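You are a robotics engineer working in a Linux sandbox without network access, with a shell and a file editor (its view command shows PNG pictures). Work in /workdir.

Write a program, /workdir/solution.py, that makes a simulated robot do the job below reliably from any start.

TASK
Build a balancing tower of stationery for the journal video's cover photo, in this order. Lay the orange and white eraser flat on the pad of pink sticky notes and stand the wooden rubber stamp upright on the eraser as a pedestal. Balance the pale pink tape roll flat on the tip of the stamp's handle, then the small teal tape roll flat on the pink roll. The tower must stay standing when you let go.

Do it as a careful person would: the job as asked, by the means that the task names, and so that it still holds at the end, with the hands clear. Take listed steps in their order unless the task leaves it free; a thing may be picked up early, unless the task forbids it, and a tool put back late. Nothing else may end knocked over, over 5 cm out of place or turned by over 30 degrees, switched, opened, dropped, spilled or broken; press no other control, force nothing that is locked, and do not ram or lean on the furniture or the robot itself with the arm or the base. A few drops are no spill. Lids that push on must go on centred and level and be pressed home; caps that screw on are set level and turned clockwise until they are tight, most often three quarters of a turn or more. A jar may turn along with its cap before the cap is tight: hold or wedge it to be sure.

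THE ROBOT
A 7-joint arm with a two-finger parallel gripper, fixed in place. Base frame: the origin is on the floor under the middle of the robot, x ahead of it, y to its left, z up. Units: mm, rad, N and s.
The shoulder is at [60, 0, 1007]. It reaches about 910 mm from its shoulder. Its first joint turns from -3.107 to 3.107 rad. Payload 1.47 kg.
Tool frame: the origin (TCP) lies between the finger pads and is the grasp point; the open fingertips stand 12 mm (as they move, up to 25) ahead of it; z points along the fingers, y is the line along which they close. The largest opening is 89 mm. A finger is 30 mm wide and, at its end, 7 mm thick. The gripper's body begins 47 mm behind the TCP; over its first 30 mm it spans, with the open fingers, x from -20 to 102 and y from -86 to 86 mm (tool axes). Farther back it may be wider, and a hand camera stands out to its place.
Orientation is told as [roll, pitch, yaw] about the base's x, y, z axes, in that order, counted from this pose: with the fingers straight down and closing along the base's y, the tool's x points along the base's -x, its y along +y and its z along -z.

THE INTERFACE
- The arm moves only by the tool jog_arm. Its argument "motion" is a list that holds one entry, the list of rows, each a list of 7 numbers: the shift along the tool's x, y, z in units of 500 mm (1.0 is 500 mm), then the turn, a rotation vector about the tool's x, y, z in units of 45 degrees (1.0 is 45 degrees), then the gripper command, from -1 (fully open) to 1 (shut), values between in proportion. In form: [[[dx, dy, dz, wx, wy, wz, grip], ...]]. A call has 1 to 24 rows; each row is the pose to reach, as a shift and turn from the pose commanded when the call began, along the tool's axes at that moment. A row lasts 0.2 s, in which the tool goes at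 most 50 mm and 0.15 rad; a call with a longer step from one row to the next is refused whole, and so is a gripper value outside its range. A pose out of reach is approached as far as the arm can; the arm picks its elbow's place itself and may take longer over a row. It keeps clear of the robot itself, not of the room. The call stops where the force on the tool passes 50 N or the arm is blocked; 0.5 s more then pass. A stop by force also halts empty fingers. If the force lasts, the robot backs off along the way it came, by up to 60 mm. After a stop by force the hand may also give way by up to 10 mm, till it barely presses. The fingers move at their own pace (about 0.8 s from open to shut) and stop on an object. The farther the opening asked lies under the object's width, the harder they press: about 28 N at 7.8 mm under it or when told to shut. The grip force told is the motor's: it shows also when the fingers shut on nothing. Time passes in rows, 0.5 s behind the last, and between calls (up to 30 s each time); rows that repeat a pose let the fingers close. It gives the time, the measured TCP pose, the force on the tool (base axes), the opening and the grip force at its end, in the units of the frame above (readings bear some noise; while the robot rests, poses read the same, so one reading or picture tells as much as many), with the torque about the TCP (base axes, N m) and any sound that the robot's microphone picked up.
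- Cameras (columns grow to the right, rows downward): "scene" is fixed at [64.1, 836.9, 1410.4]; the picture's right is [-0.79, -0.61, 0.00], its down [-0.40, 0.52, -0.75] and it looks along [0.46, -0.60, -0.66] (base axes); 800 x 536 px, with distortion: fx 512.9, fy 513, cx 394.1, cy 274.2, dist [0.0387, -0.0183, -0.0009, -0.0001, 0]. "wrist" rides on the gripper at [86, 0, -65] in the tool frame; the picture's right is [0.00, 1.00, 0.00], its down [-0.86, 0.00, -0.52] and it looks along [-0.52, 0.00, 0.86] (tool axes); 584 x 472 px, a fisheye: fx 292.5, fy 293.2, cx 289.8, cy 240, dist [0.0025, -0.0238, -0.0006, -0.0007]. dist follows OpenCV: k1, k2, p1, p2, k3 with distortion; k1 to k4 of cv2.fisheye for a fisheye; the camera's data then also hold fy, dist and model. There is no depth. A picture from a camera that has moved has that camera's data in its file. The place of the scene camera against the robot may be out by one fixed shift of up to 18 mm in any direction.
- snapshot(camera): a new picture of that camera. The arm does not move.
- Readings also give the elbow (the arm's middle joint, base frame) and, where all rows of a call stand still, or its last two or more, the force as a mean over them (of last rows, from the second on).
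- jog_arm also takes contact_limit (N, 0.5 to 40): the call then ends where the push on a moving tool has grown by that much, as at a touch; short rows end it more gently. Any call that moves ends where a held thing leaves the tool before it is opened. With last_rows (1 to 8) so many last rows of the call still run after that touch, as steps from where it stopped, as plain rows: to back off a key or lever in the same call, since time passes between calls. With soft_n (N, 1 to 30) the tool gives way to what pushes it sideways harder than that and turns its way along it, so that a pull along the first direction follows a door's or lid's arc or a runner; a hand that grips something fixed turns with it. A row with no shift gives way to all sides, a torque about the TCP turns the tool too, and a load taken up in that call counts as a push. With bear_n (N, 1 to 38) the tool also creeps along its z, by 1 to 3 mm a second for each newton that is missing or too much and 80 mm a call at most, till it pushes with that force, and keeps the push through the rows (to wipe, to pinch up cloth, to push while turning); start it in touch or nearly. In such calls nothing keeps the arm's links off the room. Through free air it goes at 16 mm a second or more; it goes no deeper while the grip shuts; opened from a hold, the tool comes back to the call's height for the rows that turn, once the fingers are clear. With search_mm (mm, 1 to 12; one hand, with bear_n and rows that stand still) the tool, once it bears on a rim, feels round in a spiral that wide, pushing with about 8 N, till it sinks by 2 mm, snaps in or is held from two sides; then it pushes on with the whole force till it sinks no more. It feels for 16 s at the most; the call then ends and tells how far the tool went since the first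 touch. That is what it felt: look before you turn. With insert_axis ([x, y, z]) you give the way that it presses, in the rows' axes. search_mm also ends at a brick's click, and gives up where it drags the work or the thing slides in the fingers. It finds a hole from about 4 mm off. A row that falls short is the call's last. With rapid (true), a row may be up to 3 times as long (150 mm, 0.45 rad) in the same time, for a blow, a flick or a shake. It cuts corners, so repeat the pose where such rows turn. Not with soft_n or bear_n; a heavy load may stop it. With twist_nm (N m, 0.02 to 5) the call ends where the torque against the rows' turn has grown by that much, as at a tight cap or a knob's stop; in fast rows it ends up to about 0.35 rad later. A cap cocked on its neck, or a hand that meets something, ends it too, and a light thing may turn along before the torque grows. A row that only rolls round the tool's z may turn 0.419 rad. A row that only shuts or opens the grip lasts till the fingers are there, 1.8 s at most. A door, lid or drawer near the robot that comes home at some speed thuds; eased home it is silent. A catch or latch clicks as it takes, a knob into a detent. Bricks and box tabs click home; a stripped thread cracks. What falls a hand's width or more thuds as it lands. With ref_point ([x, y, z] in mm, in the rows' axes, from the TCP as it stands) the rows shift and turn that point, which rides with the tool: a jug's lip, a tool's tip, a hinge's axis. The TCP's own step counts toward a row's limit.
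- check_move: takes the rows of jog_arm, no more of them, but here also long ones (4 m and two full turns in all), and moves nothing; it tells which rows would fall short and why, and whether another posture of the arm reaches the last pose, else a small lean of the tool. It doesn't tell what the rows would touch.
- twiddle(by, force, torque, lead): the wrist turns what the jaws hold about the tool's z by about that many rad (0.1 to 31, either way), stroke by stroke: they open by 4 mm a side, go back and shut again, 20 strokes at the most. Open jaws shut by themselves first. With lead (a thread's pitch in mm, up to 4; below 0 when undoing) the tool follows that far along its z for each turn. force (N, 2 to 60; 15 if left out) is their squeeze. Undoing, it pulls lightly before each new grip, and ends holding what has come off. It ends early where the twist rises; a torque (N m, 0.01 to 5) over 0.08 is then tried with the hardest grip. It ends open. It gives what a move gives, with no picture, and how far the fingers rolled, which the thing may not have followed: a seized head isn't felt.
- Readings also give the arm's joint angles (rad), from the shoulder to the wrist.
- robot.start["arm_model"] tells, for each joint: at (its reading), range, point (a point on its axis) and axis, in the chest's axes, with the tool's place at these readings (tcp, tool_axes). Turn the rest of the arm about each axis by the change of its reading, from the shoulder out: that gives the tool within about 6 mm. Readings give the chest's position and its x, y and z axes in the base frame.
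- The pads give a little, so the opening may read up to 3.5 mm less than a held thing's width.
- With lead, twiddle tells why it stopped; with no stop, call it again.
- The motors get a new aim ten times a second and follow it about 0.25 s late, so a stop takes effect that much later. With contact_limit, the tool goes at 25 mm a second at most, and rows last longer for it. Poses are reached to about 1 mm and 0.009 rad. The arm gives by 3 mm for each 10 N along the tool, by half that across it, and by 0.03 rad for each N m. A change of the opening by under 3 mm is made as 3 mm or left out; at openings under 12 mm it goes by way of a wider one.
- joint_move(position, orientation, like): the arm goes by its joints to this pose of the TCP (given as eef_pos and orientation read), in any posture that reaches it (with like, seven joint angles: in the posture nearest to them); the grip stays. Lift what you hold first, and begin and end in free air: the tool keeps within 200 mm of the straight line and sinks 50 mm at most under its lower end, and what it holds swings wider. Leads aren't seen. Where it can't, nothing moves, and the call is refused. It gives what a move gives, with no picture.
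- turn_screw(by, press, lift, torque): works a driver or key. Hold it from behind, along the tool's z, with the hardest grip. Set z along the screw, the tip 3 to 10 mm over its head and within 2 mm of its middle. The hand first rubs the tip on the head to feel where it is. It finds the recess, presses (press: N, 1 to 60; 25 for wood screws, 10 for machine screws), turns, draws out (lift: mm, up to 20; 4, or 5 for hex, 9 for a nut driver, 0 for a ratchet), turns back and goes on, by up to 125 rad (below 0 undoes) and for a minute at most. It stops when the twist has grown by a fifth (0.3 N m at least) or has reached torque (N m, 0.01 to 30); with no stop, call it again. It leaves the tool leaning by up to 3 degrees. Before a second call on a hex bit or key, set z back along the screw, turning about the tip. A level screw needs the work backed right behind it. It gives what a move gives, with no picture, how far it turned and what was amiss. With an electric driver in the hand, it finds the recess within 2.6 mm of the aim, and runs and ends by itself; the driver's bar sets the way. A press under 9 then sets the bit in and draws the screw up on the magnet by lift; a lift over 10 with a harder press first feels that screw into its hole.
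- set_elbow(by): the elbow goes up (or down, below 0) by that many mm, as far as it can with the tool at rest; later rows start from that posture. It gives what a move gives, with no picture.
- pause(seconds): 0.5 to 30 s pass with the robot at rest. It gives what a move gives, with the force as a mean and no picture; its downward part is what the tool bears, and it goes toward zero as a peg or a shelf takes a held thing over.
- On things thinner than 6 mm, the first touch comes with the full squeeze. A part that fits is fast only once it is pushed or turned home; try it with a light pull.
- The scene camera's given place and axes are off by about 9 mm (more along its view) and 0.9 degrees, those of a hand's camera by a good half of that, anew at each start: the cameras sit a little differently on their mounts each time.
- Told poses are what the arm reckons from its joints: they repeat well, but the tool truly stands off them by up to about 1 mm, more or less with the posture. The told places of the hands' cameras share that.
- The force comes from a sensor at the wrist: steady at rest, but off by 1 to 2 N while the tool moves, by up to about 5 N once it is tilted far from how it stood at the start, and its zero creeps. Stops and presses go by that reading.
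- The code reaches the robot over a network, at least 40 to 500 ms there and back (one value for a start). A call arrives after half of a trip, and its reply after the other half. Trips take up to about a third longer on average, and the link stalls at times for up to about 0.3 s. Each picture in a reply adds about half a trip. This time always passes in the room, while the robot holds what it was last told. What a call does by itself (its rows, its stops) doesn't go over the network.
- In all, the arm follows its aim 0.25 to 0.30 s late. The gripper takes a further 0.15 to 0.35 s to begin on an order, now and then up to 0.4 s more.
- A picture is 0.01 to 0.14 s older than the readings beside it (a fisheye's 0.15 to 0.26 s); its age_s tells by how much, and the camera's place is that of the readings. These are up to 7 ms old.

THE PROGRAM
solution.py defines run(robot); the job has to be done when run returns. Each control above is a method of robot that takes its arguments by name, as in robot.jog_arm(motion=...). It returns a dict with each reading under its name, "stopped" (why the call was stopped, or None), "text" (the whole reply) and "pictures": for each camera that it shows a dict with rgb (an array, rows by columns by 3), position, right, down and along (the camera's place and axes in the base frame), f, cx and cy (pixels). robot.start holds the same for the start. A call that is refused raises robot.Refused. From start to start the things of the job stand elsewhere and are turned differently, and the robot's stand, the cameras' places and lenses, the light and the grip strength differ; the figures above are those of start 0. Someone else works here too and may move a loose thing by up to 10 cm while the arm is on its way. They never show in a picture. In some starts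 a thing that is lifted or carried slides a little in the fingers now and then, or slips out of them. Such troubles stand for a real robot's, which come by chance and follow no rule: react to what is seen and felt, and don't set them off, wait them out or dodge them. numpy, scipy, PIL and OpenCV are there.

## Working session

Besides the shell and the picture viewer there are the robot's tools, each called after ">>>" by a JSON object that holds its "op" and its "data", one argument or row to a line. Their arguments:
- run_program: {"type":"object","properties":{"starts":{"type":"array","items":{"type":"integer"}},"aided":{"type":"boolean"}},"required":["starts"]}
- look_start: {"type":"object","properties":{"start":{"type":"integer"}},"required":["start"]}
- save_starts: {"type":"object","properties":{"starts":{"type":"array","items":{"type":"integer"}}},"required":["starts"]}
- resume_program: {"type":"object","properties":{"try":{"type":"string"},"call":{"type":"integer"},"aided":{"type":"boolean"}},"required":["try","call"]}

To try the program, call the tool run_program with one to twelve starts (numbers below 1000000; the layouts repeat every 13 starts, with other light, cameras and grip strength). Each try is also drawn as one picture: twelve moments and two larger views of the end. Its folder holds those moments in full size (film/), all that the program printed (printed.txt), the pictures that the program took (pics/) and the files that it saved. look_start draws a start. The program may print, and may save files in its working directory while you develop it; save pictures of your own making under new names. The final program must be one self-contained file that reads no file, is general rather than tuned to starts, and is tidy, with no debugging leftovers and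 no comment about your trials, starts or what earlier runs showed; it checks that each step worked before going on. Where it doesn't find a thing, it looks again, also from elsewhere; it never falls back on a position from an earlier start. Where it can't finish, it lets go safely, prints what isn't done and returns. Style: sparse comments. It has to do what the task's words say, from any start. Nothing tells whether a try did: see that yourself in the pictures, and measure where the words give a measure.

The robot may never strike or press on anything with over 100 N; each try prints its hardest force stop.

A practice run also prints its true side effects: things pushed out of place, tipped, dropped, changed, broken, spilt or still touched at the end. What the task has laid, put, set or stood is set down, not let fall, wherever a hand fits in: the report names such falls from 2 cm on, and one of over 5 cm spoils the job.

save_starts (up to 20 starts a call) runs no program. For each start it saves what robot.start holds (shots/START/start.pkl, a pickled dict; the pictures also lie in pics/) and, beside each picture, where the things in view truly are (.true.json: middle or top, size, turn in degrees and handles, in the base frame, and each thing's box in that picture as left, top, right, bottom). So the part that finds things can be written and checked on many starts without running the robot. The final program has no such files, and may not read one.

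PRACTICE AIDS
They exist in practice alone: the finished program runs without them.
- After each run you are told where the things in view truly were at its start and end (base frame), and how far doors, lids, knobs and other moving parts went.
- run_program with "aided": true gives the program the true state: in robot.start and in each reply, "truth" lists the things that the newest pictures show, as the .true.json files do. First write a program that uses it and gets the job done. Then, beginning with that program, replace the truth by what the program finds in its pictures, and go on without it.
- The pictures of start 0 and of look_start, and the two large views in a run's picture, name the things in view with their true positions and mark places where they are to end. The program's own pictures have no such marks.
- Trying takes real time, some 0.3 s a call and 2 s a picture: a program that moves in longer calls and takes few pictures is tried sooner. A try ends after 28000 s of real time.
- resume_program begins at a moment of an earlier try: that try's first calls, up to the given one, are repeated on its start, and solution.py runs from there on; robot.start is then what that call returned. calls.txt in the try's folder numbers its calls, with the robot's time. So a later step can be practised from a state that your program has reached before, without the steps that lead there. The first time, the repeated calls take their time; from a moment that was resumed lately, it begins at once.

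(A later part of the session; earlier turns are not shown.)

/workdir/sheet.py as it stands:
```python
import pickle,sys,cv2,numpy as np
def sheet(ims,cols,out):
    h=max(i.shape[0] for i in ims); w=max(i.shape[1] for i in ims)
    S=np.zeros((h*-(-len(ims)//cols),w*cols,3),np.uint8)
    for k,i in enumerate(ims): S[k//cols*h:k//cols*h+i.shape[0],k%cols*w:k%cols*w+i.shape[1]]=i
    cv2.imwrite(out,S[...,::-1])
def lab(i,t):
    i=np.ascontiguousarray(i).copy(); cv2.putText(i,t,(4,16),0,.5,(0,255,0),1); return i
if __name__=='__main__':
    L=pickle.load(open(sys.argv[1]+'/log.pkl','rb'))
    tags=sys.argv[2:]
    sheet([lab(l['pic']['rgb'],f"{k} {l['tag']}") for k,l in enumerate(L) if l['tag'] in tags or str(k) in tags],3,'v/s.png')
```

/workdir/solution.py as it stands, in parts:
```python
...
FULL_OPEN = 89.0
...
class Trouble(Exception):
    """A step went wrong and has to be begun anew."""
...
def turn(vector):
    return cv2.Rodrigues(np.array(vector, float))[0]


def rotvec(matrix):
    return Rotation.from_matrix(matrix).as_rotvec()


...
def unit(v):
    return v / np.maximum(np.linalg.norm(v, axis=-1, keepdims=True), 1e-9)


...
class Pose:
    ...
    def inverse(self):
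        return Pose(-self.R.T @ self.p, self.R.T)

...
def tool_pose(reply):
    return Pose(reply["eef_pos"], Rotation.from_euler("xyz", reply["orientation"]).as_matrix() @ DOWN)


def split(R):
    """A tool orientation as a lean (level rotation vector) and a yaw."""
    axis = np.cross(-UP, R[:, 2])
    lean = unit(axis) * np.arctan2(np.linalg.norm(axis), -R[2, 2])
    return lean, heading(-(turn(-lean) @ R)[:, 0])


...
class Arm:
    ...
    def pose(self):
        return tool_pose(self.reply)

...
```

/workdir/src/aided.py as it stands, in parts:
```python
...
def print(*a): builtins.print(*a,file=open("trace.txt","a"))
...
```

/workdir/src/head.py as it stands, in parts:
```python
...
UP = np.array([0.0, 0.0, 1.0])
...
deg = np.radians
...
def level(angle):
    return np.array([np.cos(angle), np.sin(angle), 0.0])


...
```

View /workdir/v/s.png

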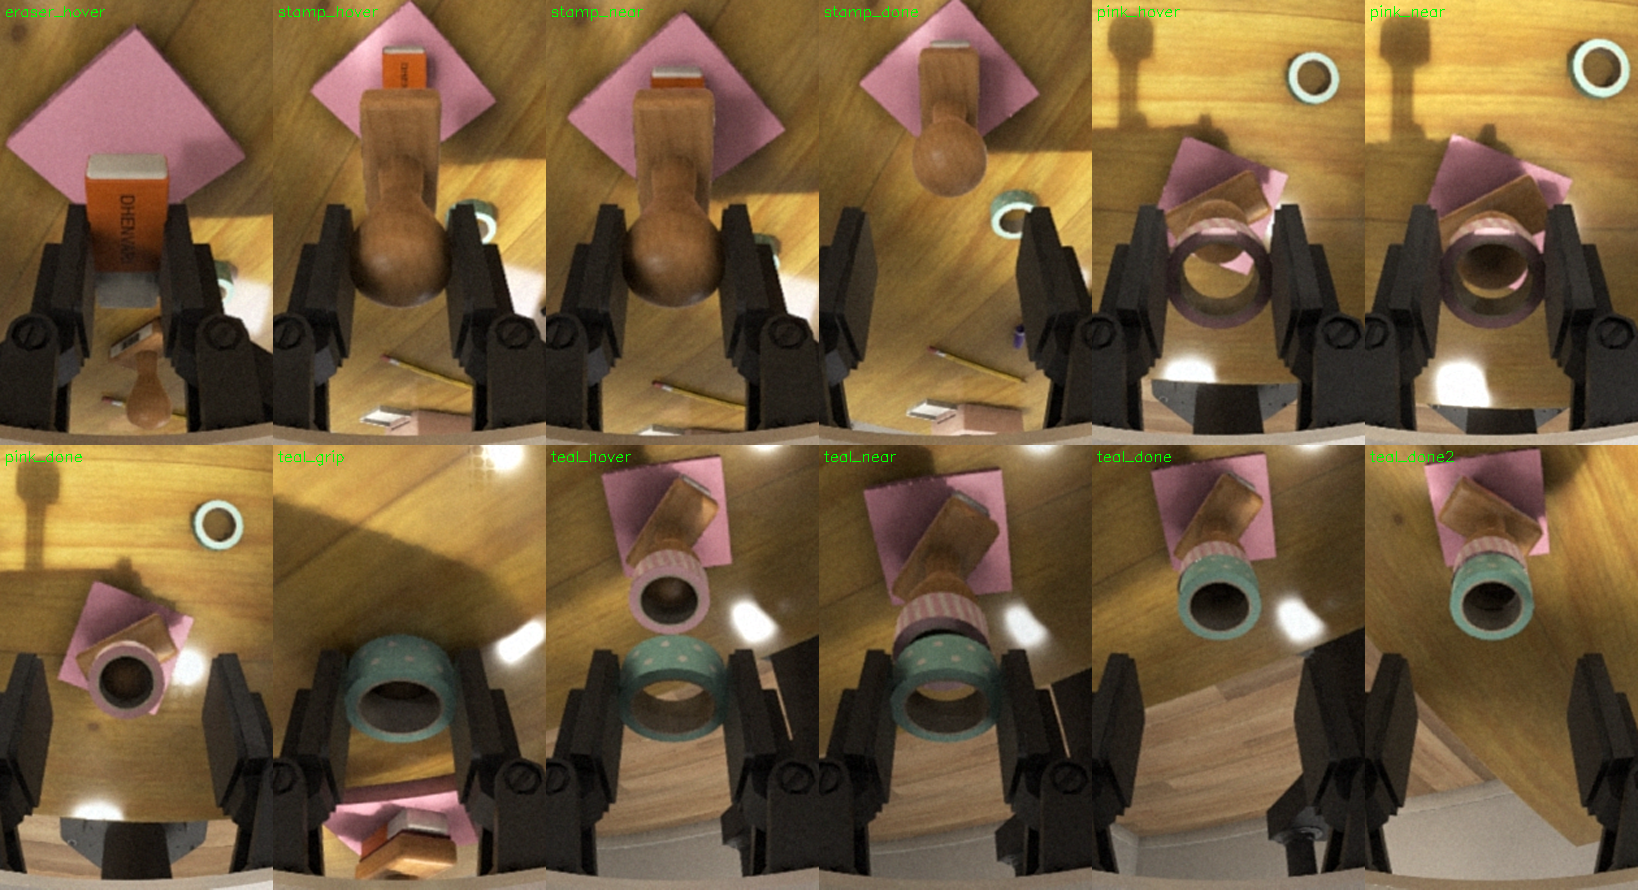

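```bash
cd /workdir
cat > src/view.py <<'E'
# ---------------------------------------------------------------- pictures

def fingertip(opening):
    """How far the fingertips stand ahead of the TCP."""
    return np.interp(opening, [0, 22, 35, 50, 70, 89], [25, 24.6, 23.8, 22, 18, 12])


def hand_boxes(opening):
    """The hand as boxes (low and high corner) in the tool frame; the fingers come first."""
    w, tip = opening / 2, fingertip(opening)
    finger = [(15, w, w + 8, tip - 22, tip), (15, w, w + 16, tip - 50, tip - 20), (13, w, w + 42, -95, tip - 48)]
    boxes = [[(-x, min(s * a, s * b), lo), (x, max(s * a, s * b), hi)] for x, a, b, lo, hi in finger for s in (1, -1)]
    boxes += [[(-22, -55, -80), (22, 55, -47)], [(-62, -58, -260), (45, 58, -77)], [(45, -22, -140), (106, 22, -47)]]
    return np.array(boxes, float)


def corners(low, high):
    return np.array([(x, y, z) for x in (low[0], high[0]) for y in (low[1], high[1]) for z in (low[2], high[2])], float)


def sample(image, pixels):
    grid = np.asarray(pixels, np.float32).reshape(-1, 2)
    padded = np.vstack([grid, np.zeros((256 - len(grid) % 256, 2), np.float32)]).reshape(-1, 256, 2)
    values = cv2.remap(image, padded, None, cv2.INTER_LINEAR, borderMode=cv2.BORDER_CONSTANT)
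    return values.reshape(-1, *image.shape[2:])[:len(grid)].reshape(np.shape(pixels)[:-1] + image.shape[2:])


def camera_pose(picture):
    axes = np.array([picture["right"], picture["down"], picture["along"]]).T
    return Pose(picture["position"], Rotation.from_matrix(axes).as_matrix())


class View:
    """One picture with its camera; a wrist picture also has the tool's pose."""

    def __init__(self, picture, tool=None, opening=FULL_OPEN, mount=None):
        self.rgb = np.asarray(picture["rgb"], np.float32)
        self.focal = np.array([picture["f"], picture.get("fy", picture["f"])])
        self.centre = np.array([picture["cx"], picture["cy"]])
        self.fisheye = picture.get("model") == "fisheye"
        dist = list(picture.get("dist", [0, 0]))
        self.bend = np.poly1d((dist if self.fisheye else dist[:2])[::-1] + [1])
        self.tool = tool
        self.pose = tool @ mount if mount else camera_pose(picture)
        self.clear = self.unhidden(opening)

    def unhidden(self, opening):
        rows, columns = np.indices(self.rgb.shape[:2])
        clear = np.ones(rows.shape, np.uint8)
        if self.fisheye:
            clear[np.hypot(columns - self.centre[0], rows - self.centre[1]) > 1.04 * self.focal[0]] = 0
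        if self.tool:
            for low, high in hand_boxes(opening)[:6]:
                outline = cv2.convexHull(self.project(self.tool(corners(low, high))).round().astype(np.int32))
                cv2.fillConvexPoly(clear, outline, 0)
            clear[int(self.project(self.tool([0, 0, -40]))[1]):] = 0
        return cv2.erode(clear, np.ones((5, 5), np.uint8), borderValue=0).astype(np.float32)

    def local(self, points):
        return (points - self.pose.p) @ self.pose.R

    def project(self, points):
        q = self.local(points)
        off = np.maximum(np.hypot(q[..., 0], q[..., 1]), 1e-9)
        r = np.arctan2(off, q[..., 2]) if self.fisheye else off / np.maximum(q[..., 2], 1e-6)
        r = np.minimum(r, 1.5)
        return q[..., :2] * (r * self.bend(r * r) / off)[..., None] * self.focal + self.centre

    def sights(self, pixels):
        """Unit rays in the camera's axes."""
        q = (np.asarray(pixels, float) - self.centre) / self.focal
        r = bent = np.linalg.norm(q, axis=-1, keepdims=True)
        for _ in range(8):
            r = bent / self.bend(r * r)
        angle = r if self.fisheye else np.arctan(r)
        return np.concatenate([unit(q) * np.sin(angle), np.cos(angle)], axis=-1)

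    def on_plane(self, pixels, z):
        rays = self.sights(pixels) @ self.pose.R.T
        return self.pose.p + rays * (z - self.pose.p[2]) / np.minimum(rays[..., 2:], -1e-3)

    def sees(self, points):
        return sample(self.clear, self.project(points)) > 0.99

    def scale(self, point):
        """Pixels per mm at the point."""
        return self.focal[0] / np.linalg.norm(point - self.pose.p)


def plane_grid(centre, half, step, z):
    x, y = np.meshgrid(*[np.arange(c - half, c + half, step) for c in centre[:2]])
    return np.dstack([x, y, np.full(x.shape, float(z))])


def landmarks(view, z):
    """Pixels and descriptors of distinct spots, found in the picture as it would look from straight above."""
    step = 1.25
    grid = plane_grid(view.tool.p, 420, step, z)
    pixels = view.project(grid)
    steep = np.linalg.norm(grid - view.pose.p, axis=2) < 2 * (view.pose.p[2] - z)
    mask = cv2.erode(((sample(view.clear, pixels) > 0.99) & steep).astype(np.uint8), np.ones((21, 21), np.uint8))
    grey = np.log(sample(view.rgb, pixels).mean(axis=2) + 12)
    detail = cv2.GaussianBlur(grey, (0, 0), 1.0) - cv2.GaussianBlur(grey, (0, 0), 10)
    image = (128 + 127 * np.tanh(3 * detail)).astype(np.uint8)
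    sift = cv2.SIFT_create(1500, contrastThreshold=0.012, enable_precise_upscale=True)
    spots = list({spot.pt: spot for spot in sift.detect(image, mask)}.values())
    for spot in spots:
        spot.angle = 0
    spots, marks = sift.compute(image, spots)
    if len(spots) < 2:
        return None
    return view.project(grid[0, 0] + step * np.array([[*spot.pt, 0] for spot in spots])), marks


def calibrate(views, z):
    """The wrist camera's true pose on the tool and the desk's height, from overlapping pictures."""
    found = [landmarks(view, z) for view in views]
    pairs, sights = [], []
    for i, j in zip(*np.triu_indices(len(views), 1)):
        if found[i] and found[j]:
            for best, second in cv2.BFMatcher().knnMatch(found[i][1], found[j][1], k=2):
                if best.distance < 0.72 * second.distance:
                    pairs.append((i, j))
                    sights.append((found[i][0][best.queryIdx], found[j][0][best.trainIdx]))
    if len(pairs) < 60:
        raise Trouble("the pictures of the desk do not match up")
    pairs, sights = np.array(pairs), views[0].sights(sights)
    told = views[0].tool.inverse() @ views[0].pose

    def mount(x):
        return Pose(told.p + x[:3], turn(x[3:6]) @ told.R)

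    def crossings(x):
        slop = x[6:].reshape(-1, 6)
        cameras = [v.tool @ Pose(s[:3], turn(s[3:])) @ mount(x) for v, s in zip(views, slop)]
        origin = np.array([c.p for c in cameras])[pairs]
        rays = np.einsum("nkij,nkj->nki", np.array([c.R for c in cameras])[pairs], sights)
        base, normal = origin[:, 1] - origin[:, 0], np.cross(rays[:, 0], rays[:, 1])
        sides = np.cross(base[:, None], rays)
        miss = views[0].focal[0] * (base * normal).sum(1) / np.sqrt((sides ** 2).sum((1, 2)))
        depth = (sides[:, 1] * normal).sum(1) / np.maximum((normal ** 2).sum(1), 1e-9)
        return miss, origin[:, 0, 2] + depth * rays[:, 0, 2], np.linalg.norm(normal, axis=1)

    spread = np.r_[[5.0] * 3, [0.01] * 3, np.tile([0.2] * 3 + [0.001] * 3, len(views))]
    x = np.zeros(len(spread))
    for gate in (14, 5, 2.5, 1.8):
        keep = np.abs(crossings(x)[0]) < gate
        x = optimize.least_squares(lambda x: np.r_[crossings(x)[0][keep] / (0.4 * gate), x / spread], x,
                                   x_scale=spread, loss="soft_l1", f_scale=1.5, max_nfev=8).x
    miss, height, parallax = crossings(x)
    height = height[(np.abs(miss) < 1.5) & (parallax > 0.35) & (np.abs(height - z) < 200)]
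    if len(height) < 25:
        raise Trouble("the desk's top is not seen")
    near = np.abs(height - height[:, None])
    top = height[np.exp(-0.5 * (near / 1.2) ** 2).sum(1).argmax()]
    return mount(x), float(np.median(height[np.abs(height - top) < 2.5]))


E
cat > dev.py <<'E'
import pickle,glob,time,sys,os
for f in 'head arm view things map'.split():
    if os.path.exists(f'/workdir/src/{f}.py'): exec(compile(open(f'/workdir/src/{f}.py').read(),f'src/{f}.py','exec'))
np.set_printoptions(suppress=True,precision=2,linewidth=170)
from sheet import sheet,lab
RUNS=sorted(glob.glob('runs/00[34]_*'),key=lambda d:int(d.split('start')[1]))
def load(d): return pickle.load(open(d+'/log.pkl','rb'))
def mk(l,mount=None): return View(l['pic'],tool_pose(l['state']),l['state']['width'],mount) if l['cam']=='wrist' else View(l['pic'])
E
cat > cal.py <<'E'
from dev import *
out={}
for d in RUNS:
    L=load(d); V=[mk(l) for l in L if l['tag']=='survey']
    t=time.process_time(); m,z=calibrate(V,735); t=time.process_time()-t
    m2,z2=calibrate(V,770)
    told=V[0].tool.inverse()@V[0].pose
    print(d,m.p,np.degrees(rotvec(m.R@told.R.T)),round(z,2),'|',m2.p-m.p,np.degrees(rotvec(m.R@m2.R.T)),round(z2,2),round(t,1))
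    out[d]=(m.p,m.R,z)
pickle.dump(out,open('cal.pkl','wb'))
E
python3 cal.py
```

```text
runs/003_start0 [ 92.49  -2.23 -74.85] [0.33 0.25 0.07] 750.92 | [-0.56  0.05  0.92] [ 0.01 -0.03 -0.05] 750.48 6.2
runs/004_start2 [ 82.51   5.67 -63.03] [ 0.05 -0.43 -0.11] 750.42 | [-0.11 -0.12 -0.05] [ 0.03 -0.01 -0.03] 750.52 6.0
runs/004_start3 [ 88.67   0.38 -63.42] [-0.32 -0.01 -0.26] 759.46 | [-0.31 -0.08  0.6 ] [ 0.01 -0.01 -0.  ] 759.19 5.8
runs/004_start4 [ 86.81   0.46 -75.08] [0.24 0.05 0.11] 750.03 | [-0.29 -0.05  0.08] [ 0.   -0.03  0.01] 749.91 6.0
runs/004_start5 [ 87.22   0.46 -61.01] [ 0.6  -0.23 -0.38] 750.71 | [-0.12  0.    0.19] [ 0.   -0.   -0.02] 750.73 6.4
runs/004_start6 [ 89.04  -2.43 -67.94] [ 0.36 -0.35 -0.16] 750.13 | [-0.09  0.03 -0.  ] [-0.01 -0.01  0.01] 750.33 6.1
runs/003_start7 [ 85.99   1.77 -66.65] [-0.15 -0.54 -0.26] 749.76 | [ 0.22  0.02 -0.67] [ 0.   -0.    0.01] 749.95 7.1
runs/004_start8 [ 92.47   0.17 -69.92] [0.01 0.52 0.46] 750.5 | [ 0.03 -0.01  0.16] [ 0.01 -0.   -0.03] 756.83 5.3
runs/004_start9 [ 91.61   0.22 -70.69] [ 0.02  0.21 -0.06] 750.95 | [-0.24  0.07  0.36] [-0.01 -0.01 -0.01] 757.85 5.2
runs/004_start10 [ 82.83  -1.09 -63.78] [ 0.16 -0.01  0.37] 750.73 | [ 0.02 -0.01 -0.05] [ 0.01 -0.   -0.03] 750.58 5.0
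runs/004_start11 [ 82.72  -1.17 -54.47] [-0.22 -0.13 -0.33] 757.01 | [ 0.25 -0.13  0.04] [ 0.03  0.05 -0.01] 756.95 5.4
runs/004_start12 [ 90.5   -0.42 -74.37] [-0.44 -0.45 -0.32] 749.76 | [0.01 0.   0.02] [ 0.01  0.01 -0.03] 749.97 5.7
runs/004_start14 [ 88.79  -0.92 -67.96] [ 0.13 -0.23  0.08] 749.97 | [0.03 0.08 0.02] [-0.   -0.   -0.03] 750.0 6.6
runs/004_start15 [ 90.02  -4.04 -69.95] [-0.05 -0.71 -0.05] 750.22 | [-0.21  0.1   0.07] [-0.01 -0.03  0.  ] 750.23 5.8
```

```bash
cd /workdir; python3 - <<'E'
s=open('src/view.py').read()
s=s.replace("""    near = np.abs(height - height[:, None])
    top = height[np.exp(-0.5 * (near / 1.2) ** 2).sum(1).argmax()]
""","""    support = np.exp(-0.5 * (height - height[:, None]) ** 2).sum(1)
    lowest = height[support > 0.25 * support.max()].min()
    top = height[(support * (height < lowest + 3)).argmax()]
""")
open('src/view.py','w').write(s)
E
sed -i 's/m2,z2=calibrate(V,770)/m2,z2=m,z/' cal.py; python3 cal.py | awk -F'|' '{print $1}' | awk '{printf "%s ",$NF}'
cat > geo.py <<'E'
from dev import *
cal=pickle.load(open('cal.pkl','rb'))
ims=[];C=[]
def rect(v,o,ex,ey,t,w=45,h=45):
    a,b=np.meshgrid(np.arange(-w,w,.2),np.arange(h,-h,-.2))
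    im=np.clip(sample(v.rgb,v.project(o+a[...,None]*ex+b[...,None]*ey))*1.4,0,255).astype(np.uint8)
    im[25::50,::4]=(0,255,255); im[::4,25::50]=(0,255,255)
    return lab(im,t)
for d in RUNS:
    L=load(d); m=Pose(*cal[d][:2])
    for l in L:
        if l['cam']!='wrist': continue
        v=mk(l,m)
        for t in l['truth']:
            if t['name']=='rubber stamp':
                c=np.array(t['centre']); w=v.pose.p-c; r=np.linalg.norm(w)
                if v.sees(c+corners((-20,-20,-39),(20,20,39))).all():
                    C.append((t['tilt'],w[2]/r,r,abs(unit(w)@level(deg(t['yaw']))),v,t,d+l['tag']))
A=sorted([c for c in C if c[0]<3],key=lambda c:c[1]*400+c[2])
for c in A[:2]+[c for c in A if c[3]<.25][:2]:
    v,t=c[4:6]; o=np.array(t['centre']); w=unit(v.pose.p-o); ex=unit(np.cross(UP,w))
    ims.append(rect(v,o+UP,ex,UP,f'{c[6][5:]} el{np.degrees(np.arcsin(c[1])):.0f}'))
for c in sorted([c for c in C if c[0]>60],key=lambda c:c[2])[:2]:
    v,t=c[4:6]; o=np.array(t['centre']); ey=unit(np.array(t['handles'][0])-o); ims.append(rect(v,o+ey,np.cross(ey,UP),ey,c[6]))
d='runs/004_start10'; L=load(d); m=Pose(*cal[d][:2])
for l in L:
    if l['tag'] in('eraser_lo','teal_lo'):
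        t=l['K'][l['tag'][:-3]]; o=np.array([*t['centre'][:2],t['foot_top_z'][1]]); e=level(deg(t['yaw'])); ims.append(rect(mk(l,m),o,e,np.cross(UP,e),l['tag']))
sheet(ims,4,'v/s.png')
E
python3 geo.py
```

```text
750.2 750.06 749.22 749.97 750.71 750.13 749.76 750.33 750.67 750.45 750.62 749.71 749.97 750.14 
```

View /workdir/v/s.png

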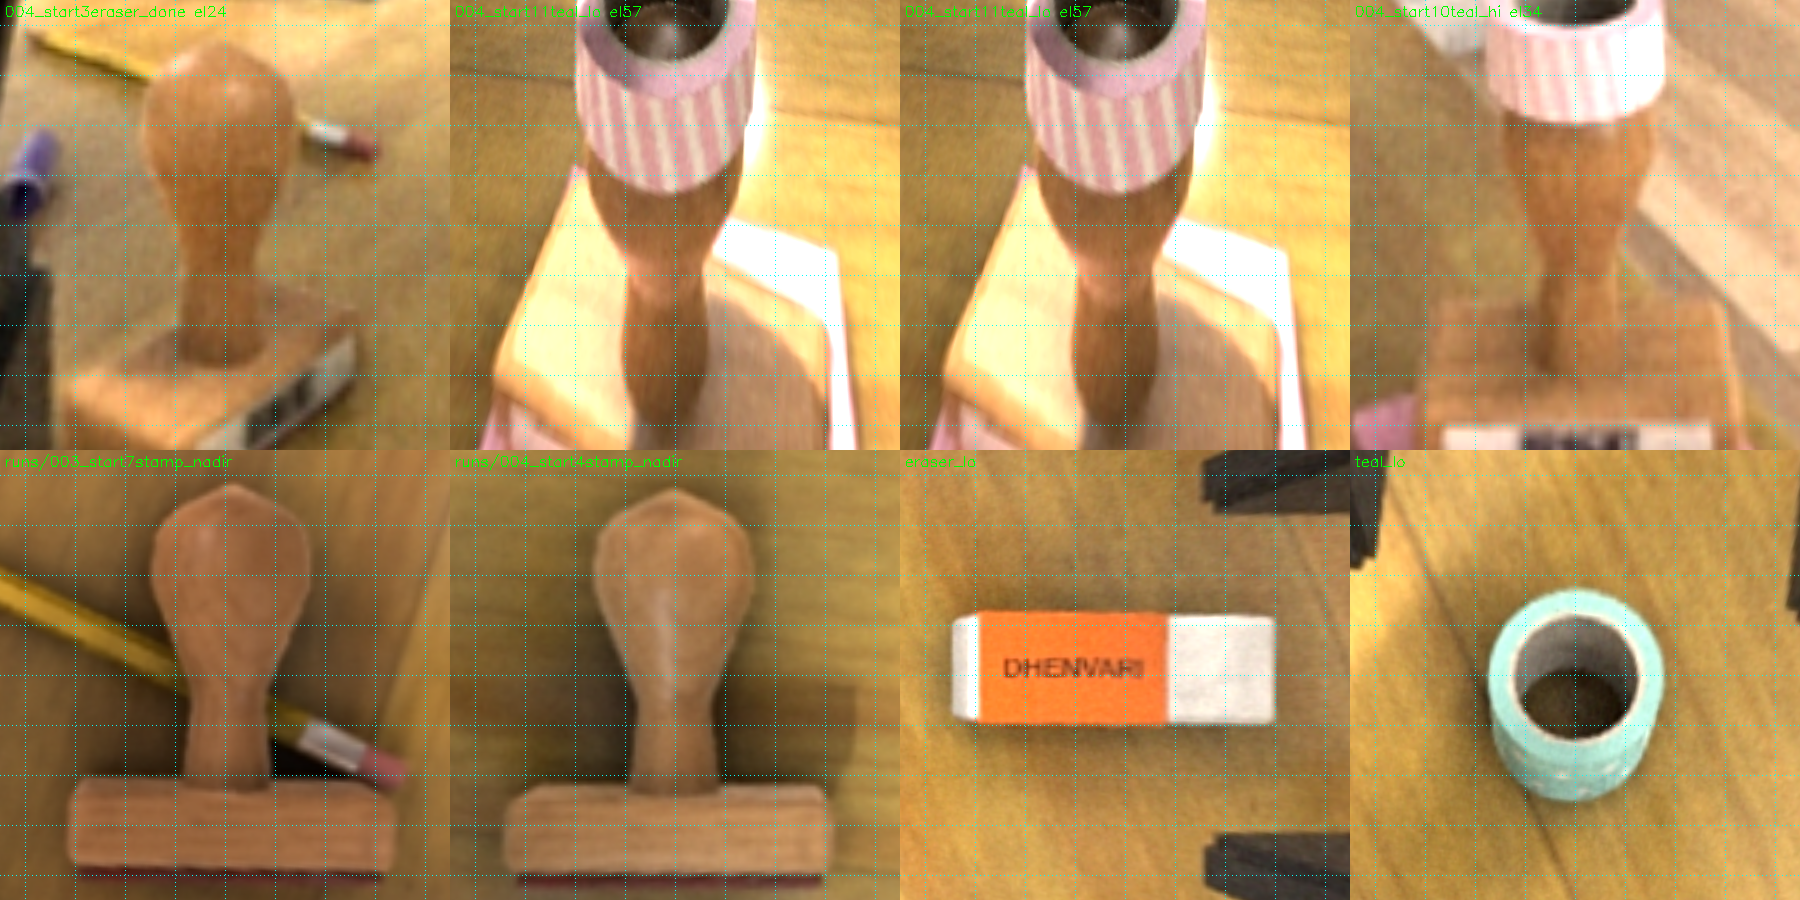

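```bash
cd /workdir; cat > col.py <<'E'
from dev import *
cal=pickle.load(open('cal.pkl','rb'))
rng=np.random.default_rng(0); U=lambda a,b:rng.uniform(a,b,(40,3))
a=np.linspace(0,6.28,40); ring=lambda r,z:np.c_[r*np.cos(a),r*np.sin(a),z+0*a]
S={'pad':('pad',U((25,-33,5),(34,33,5))),'orange':('eraser',U((-27,5,6),(5,9,6))),'white':('eraser',U((12,-8,6),(27,8,6))),'stamp':('stamp',np.r_[ring(9,22)[::2],U((14,-12,-21),(27,12,-21))[:20]]),'pink':('pink',ring(15.4,7.5)),'teal':('teal',ring(15.4,7.5)),'desk':('teal',ring(45,-7.5)),'desk2':('stamp',ring(50,-39))}
col=dict(pad=(255,0,255),orange=(255,60,0),white=(255,255,255),stamp=(60,120,255),pink=(255,170,170),teal=(0,255,200),desk=(255,255,0),desk2=(150,150,0))
im=np.zeros((500,1500,3),np.uint8)
for d in RUNS:
    L=load(d); m=Pose(*cal[d][:2]); A={k:[] for k in S}
    for l in L:
        if l['cam']!='wrist' or not l['tag'].endswith(('survey','nadir','hi')): continue
        v=mk(l,m)
        for k,(n,P) in S.items():
            t=l['K'][n]
            if t['foot_top_z'][0]>751 or t['tilt']>3 or np.linalg.norm(v.pose.p-t['centre'])>350: continue
            Q=Pose(t['centre'],turn(UP*deg(t['yaw'])))(P); A[k].append(sample(v.rgb,v.project(Q))[v.sees(Q)])
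    s=d[5:]
    for k in A:
        c=np.vstack(A[k]); h=cv2.cvtColor(c[None]/255,cv2.COLOR_RGB2HSV)[0]; h[:,0]=(h[:,0]+90)%360-90
        s+=f' {k} {np.median(h[:,0]):.0f}/{np.median(h[:,1]):.2f}'
        im[np.clip((499-h[:,1]*500).astype(int),0,499),np.clip(((h[:,0]+70)*5).astype(int),0,1499)]=col[k]
    print(s)
im[::5,::50]=90; im[:,350]=120
cv2.imwrite('v/s.png',im[...,::-1])
E
python3 col.py
```

```text
003_start0 pad -22/0.21 orange 21/0.79 white 32/0.08 stamp 29/0.55 pink -11/0.21 teal 158/0.21 desk 38/0.56 desk2 36/0.60
004_start2 pad -24/0.23 orange 21/0.78 white 26/0.08 stamp 27/0.53 pink -12/0.22 teal 166/0.19 desk 37/0.56 desk2 35/0.57
004_start3 pad -10/0.29 orange 22/0.84 white 39/0.14 stamp 29/0.58 pink -0/0.24 teal 138/0.16 desk 37/0.64 desk2 37/0.62
004_start4 pad -24/0.30 orange 23/0.77 white 68/0.01 stamp 29/0.54 pink -13/0.18 teal 155/0.17 desk 39/0.57 desk2 37/0.59
004_start5 pad -16/0.31 orange 20/0.83 white 27/0.18 stamp 27/0.57 pink -0/0.27 teal 153/0.13 desk 35/0.60 desk2 35/0.62
004_start6 pad -14/0.29 orange 22/0.68 white 24/0.10 stamp 26/0.55 pink -7/0.24 teal 141/0.13 desk 36/0.63 desk2 33/0.56Traceback (most recent call last):
  File "/workdir/col.py", line 19, in <module>
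    c=np.vstack(A[k]); h=cv2.cvtColor(c[None]/255,cv2.COLOR_RGB2HSV)[0]; h[:,0]=(h[:,0]+90)%360-90
    return _nx.concatenate(arrs, 0, dtype=dtype, casting=casting)
           ~~~~~~~~~~~~~~~^^^^^^^^^^^^^^^^^^^^^^^^^^^^^^^^^^^^^^^
ValueError: need at least one array to concatenate
```

View /workdir/v/s.png

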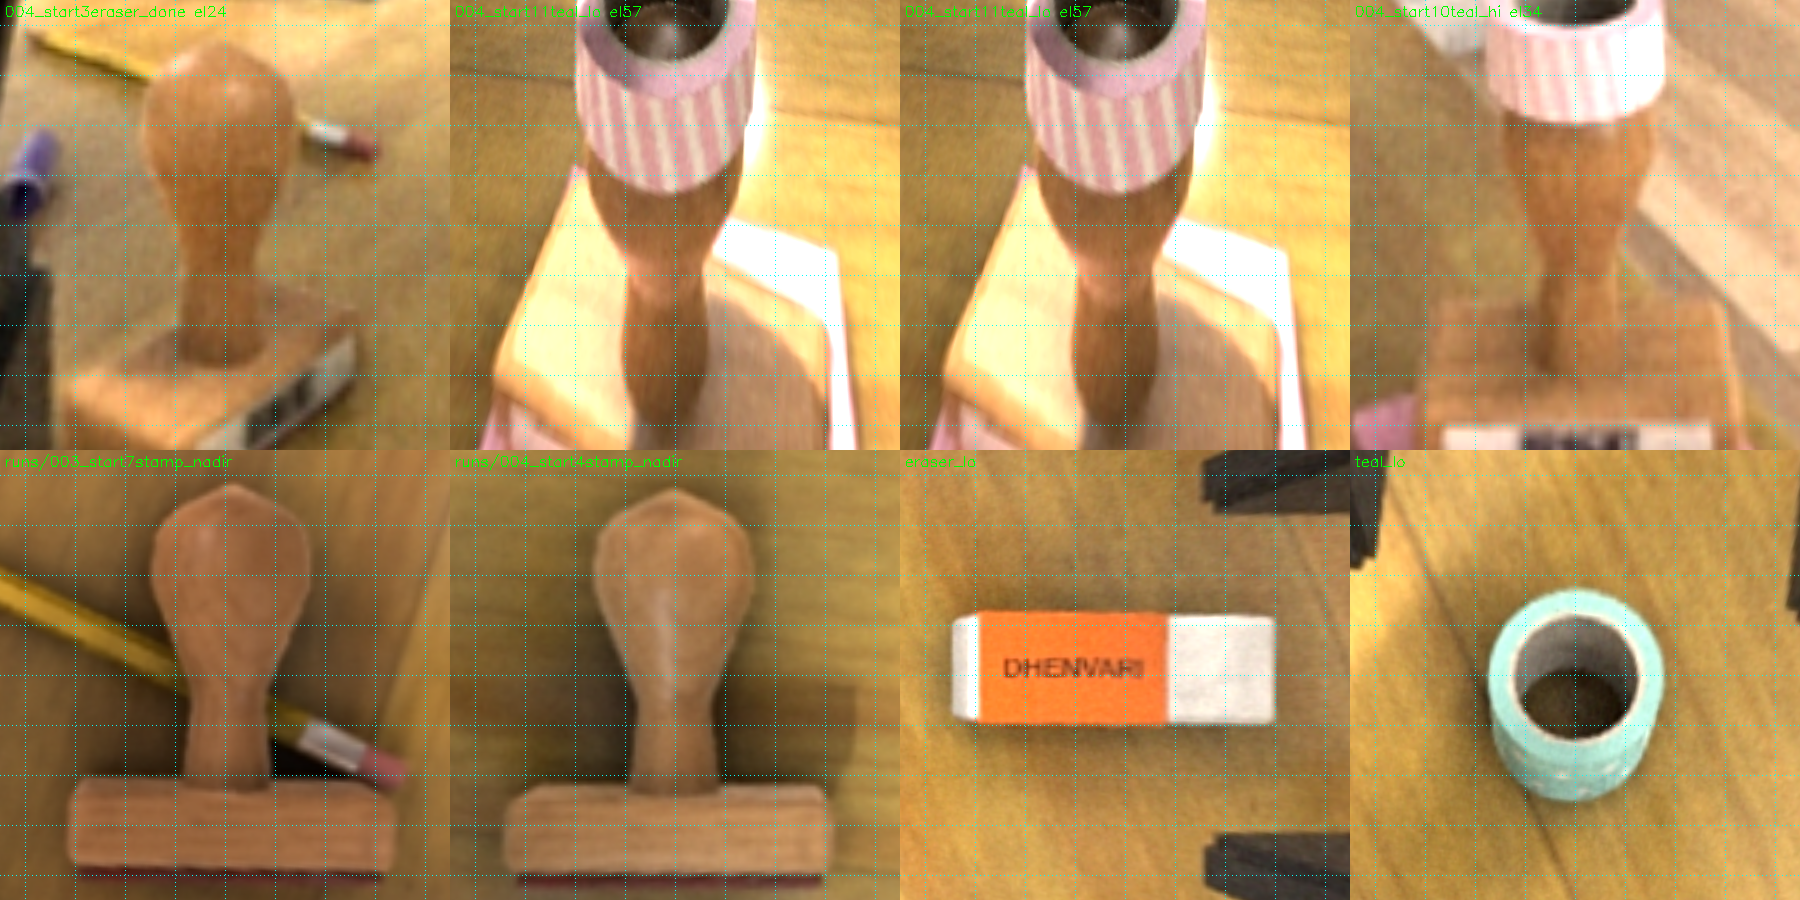

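```bash
cd /workdir; cat > col2.py <<'E'
from dev import *
cal=pickle.load(open('cal.pkl','rb'))
A=[];B=[]
for d in RUNS:
    L=load(d); m=Pose(*cal[d][:2])
    l=[l for l in L if l['tag']=='stamp_hi'][0]; v=mk(l,m)
    c=cv2.GaussianBlur(v.rgb,(0,0),1.0)[90:290,190:390]
    h=cv2.cvtColor(c/255,cv2.COLOR_RGB2HSV)[...,0]; h=(h+90)%360-90
    A.append(lab(c.astype(np.uint8),d[9:])); B.append(lab(cv2.applyColorMap(np.clip((h-15)*7,0,255).astype(np.uint8),cv2.COLORMAP_JET),f'{np.median(h):.0f}'))
sheet(A[:7]+B[:7]+A[7:]+B[7:],7,'v/h.png')
E
python3 col2.py
```

```text
(no output)
```

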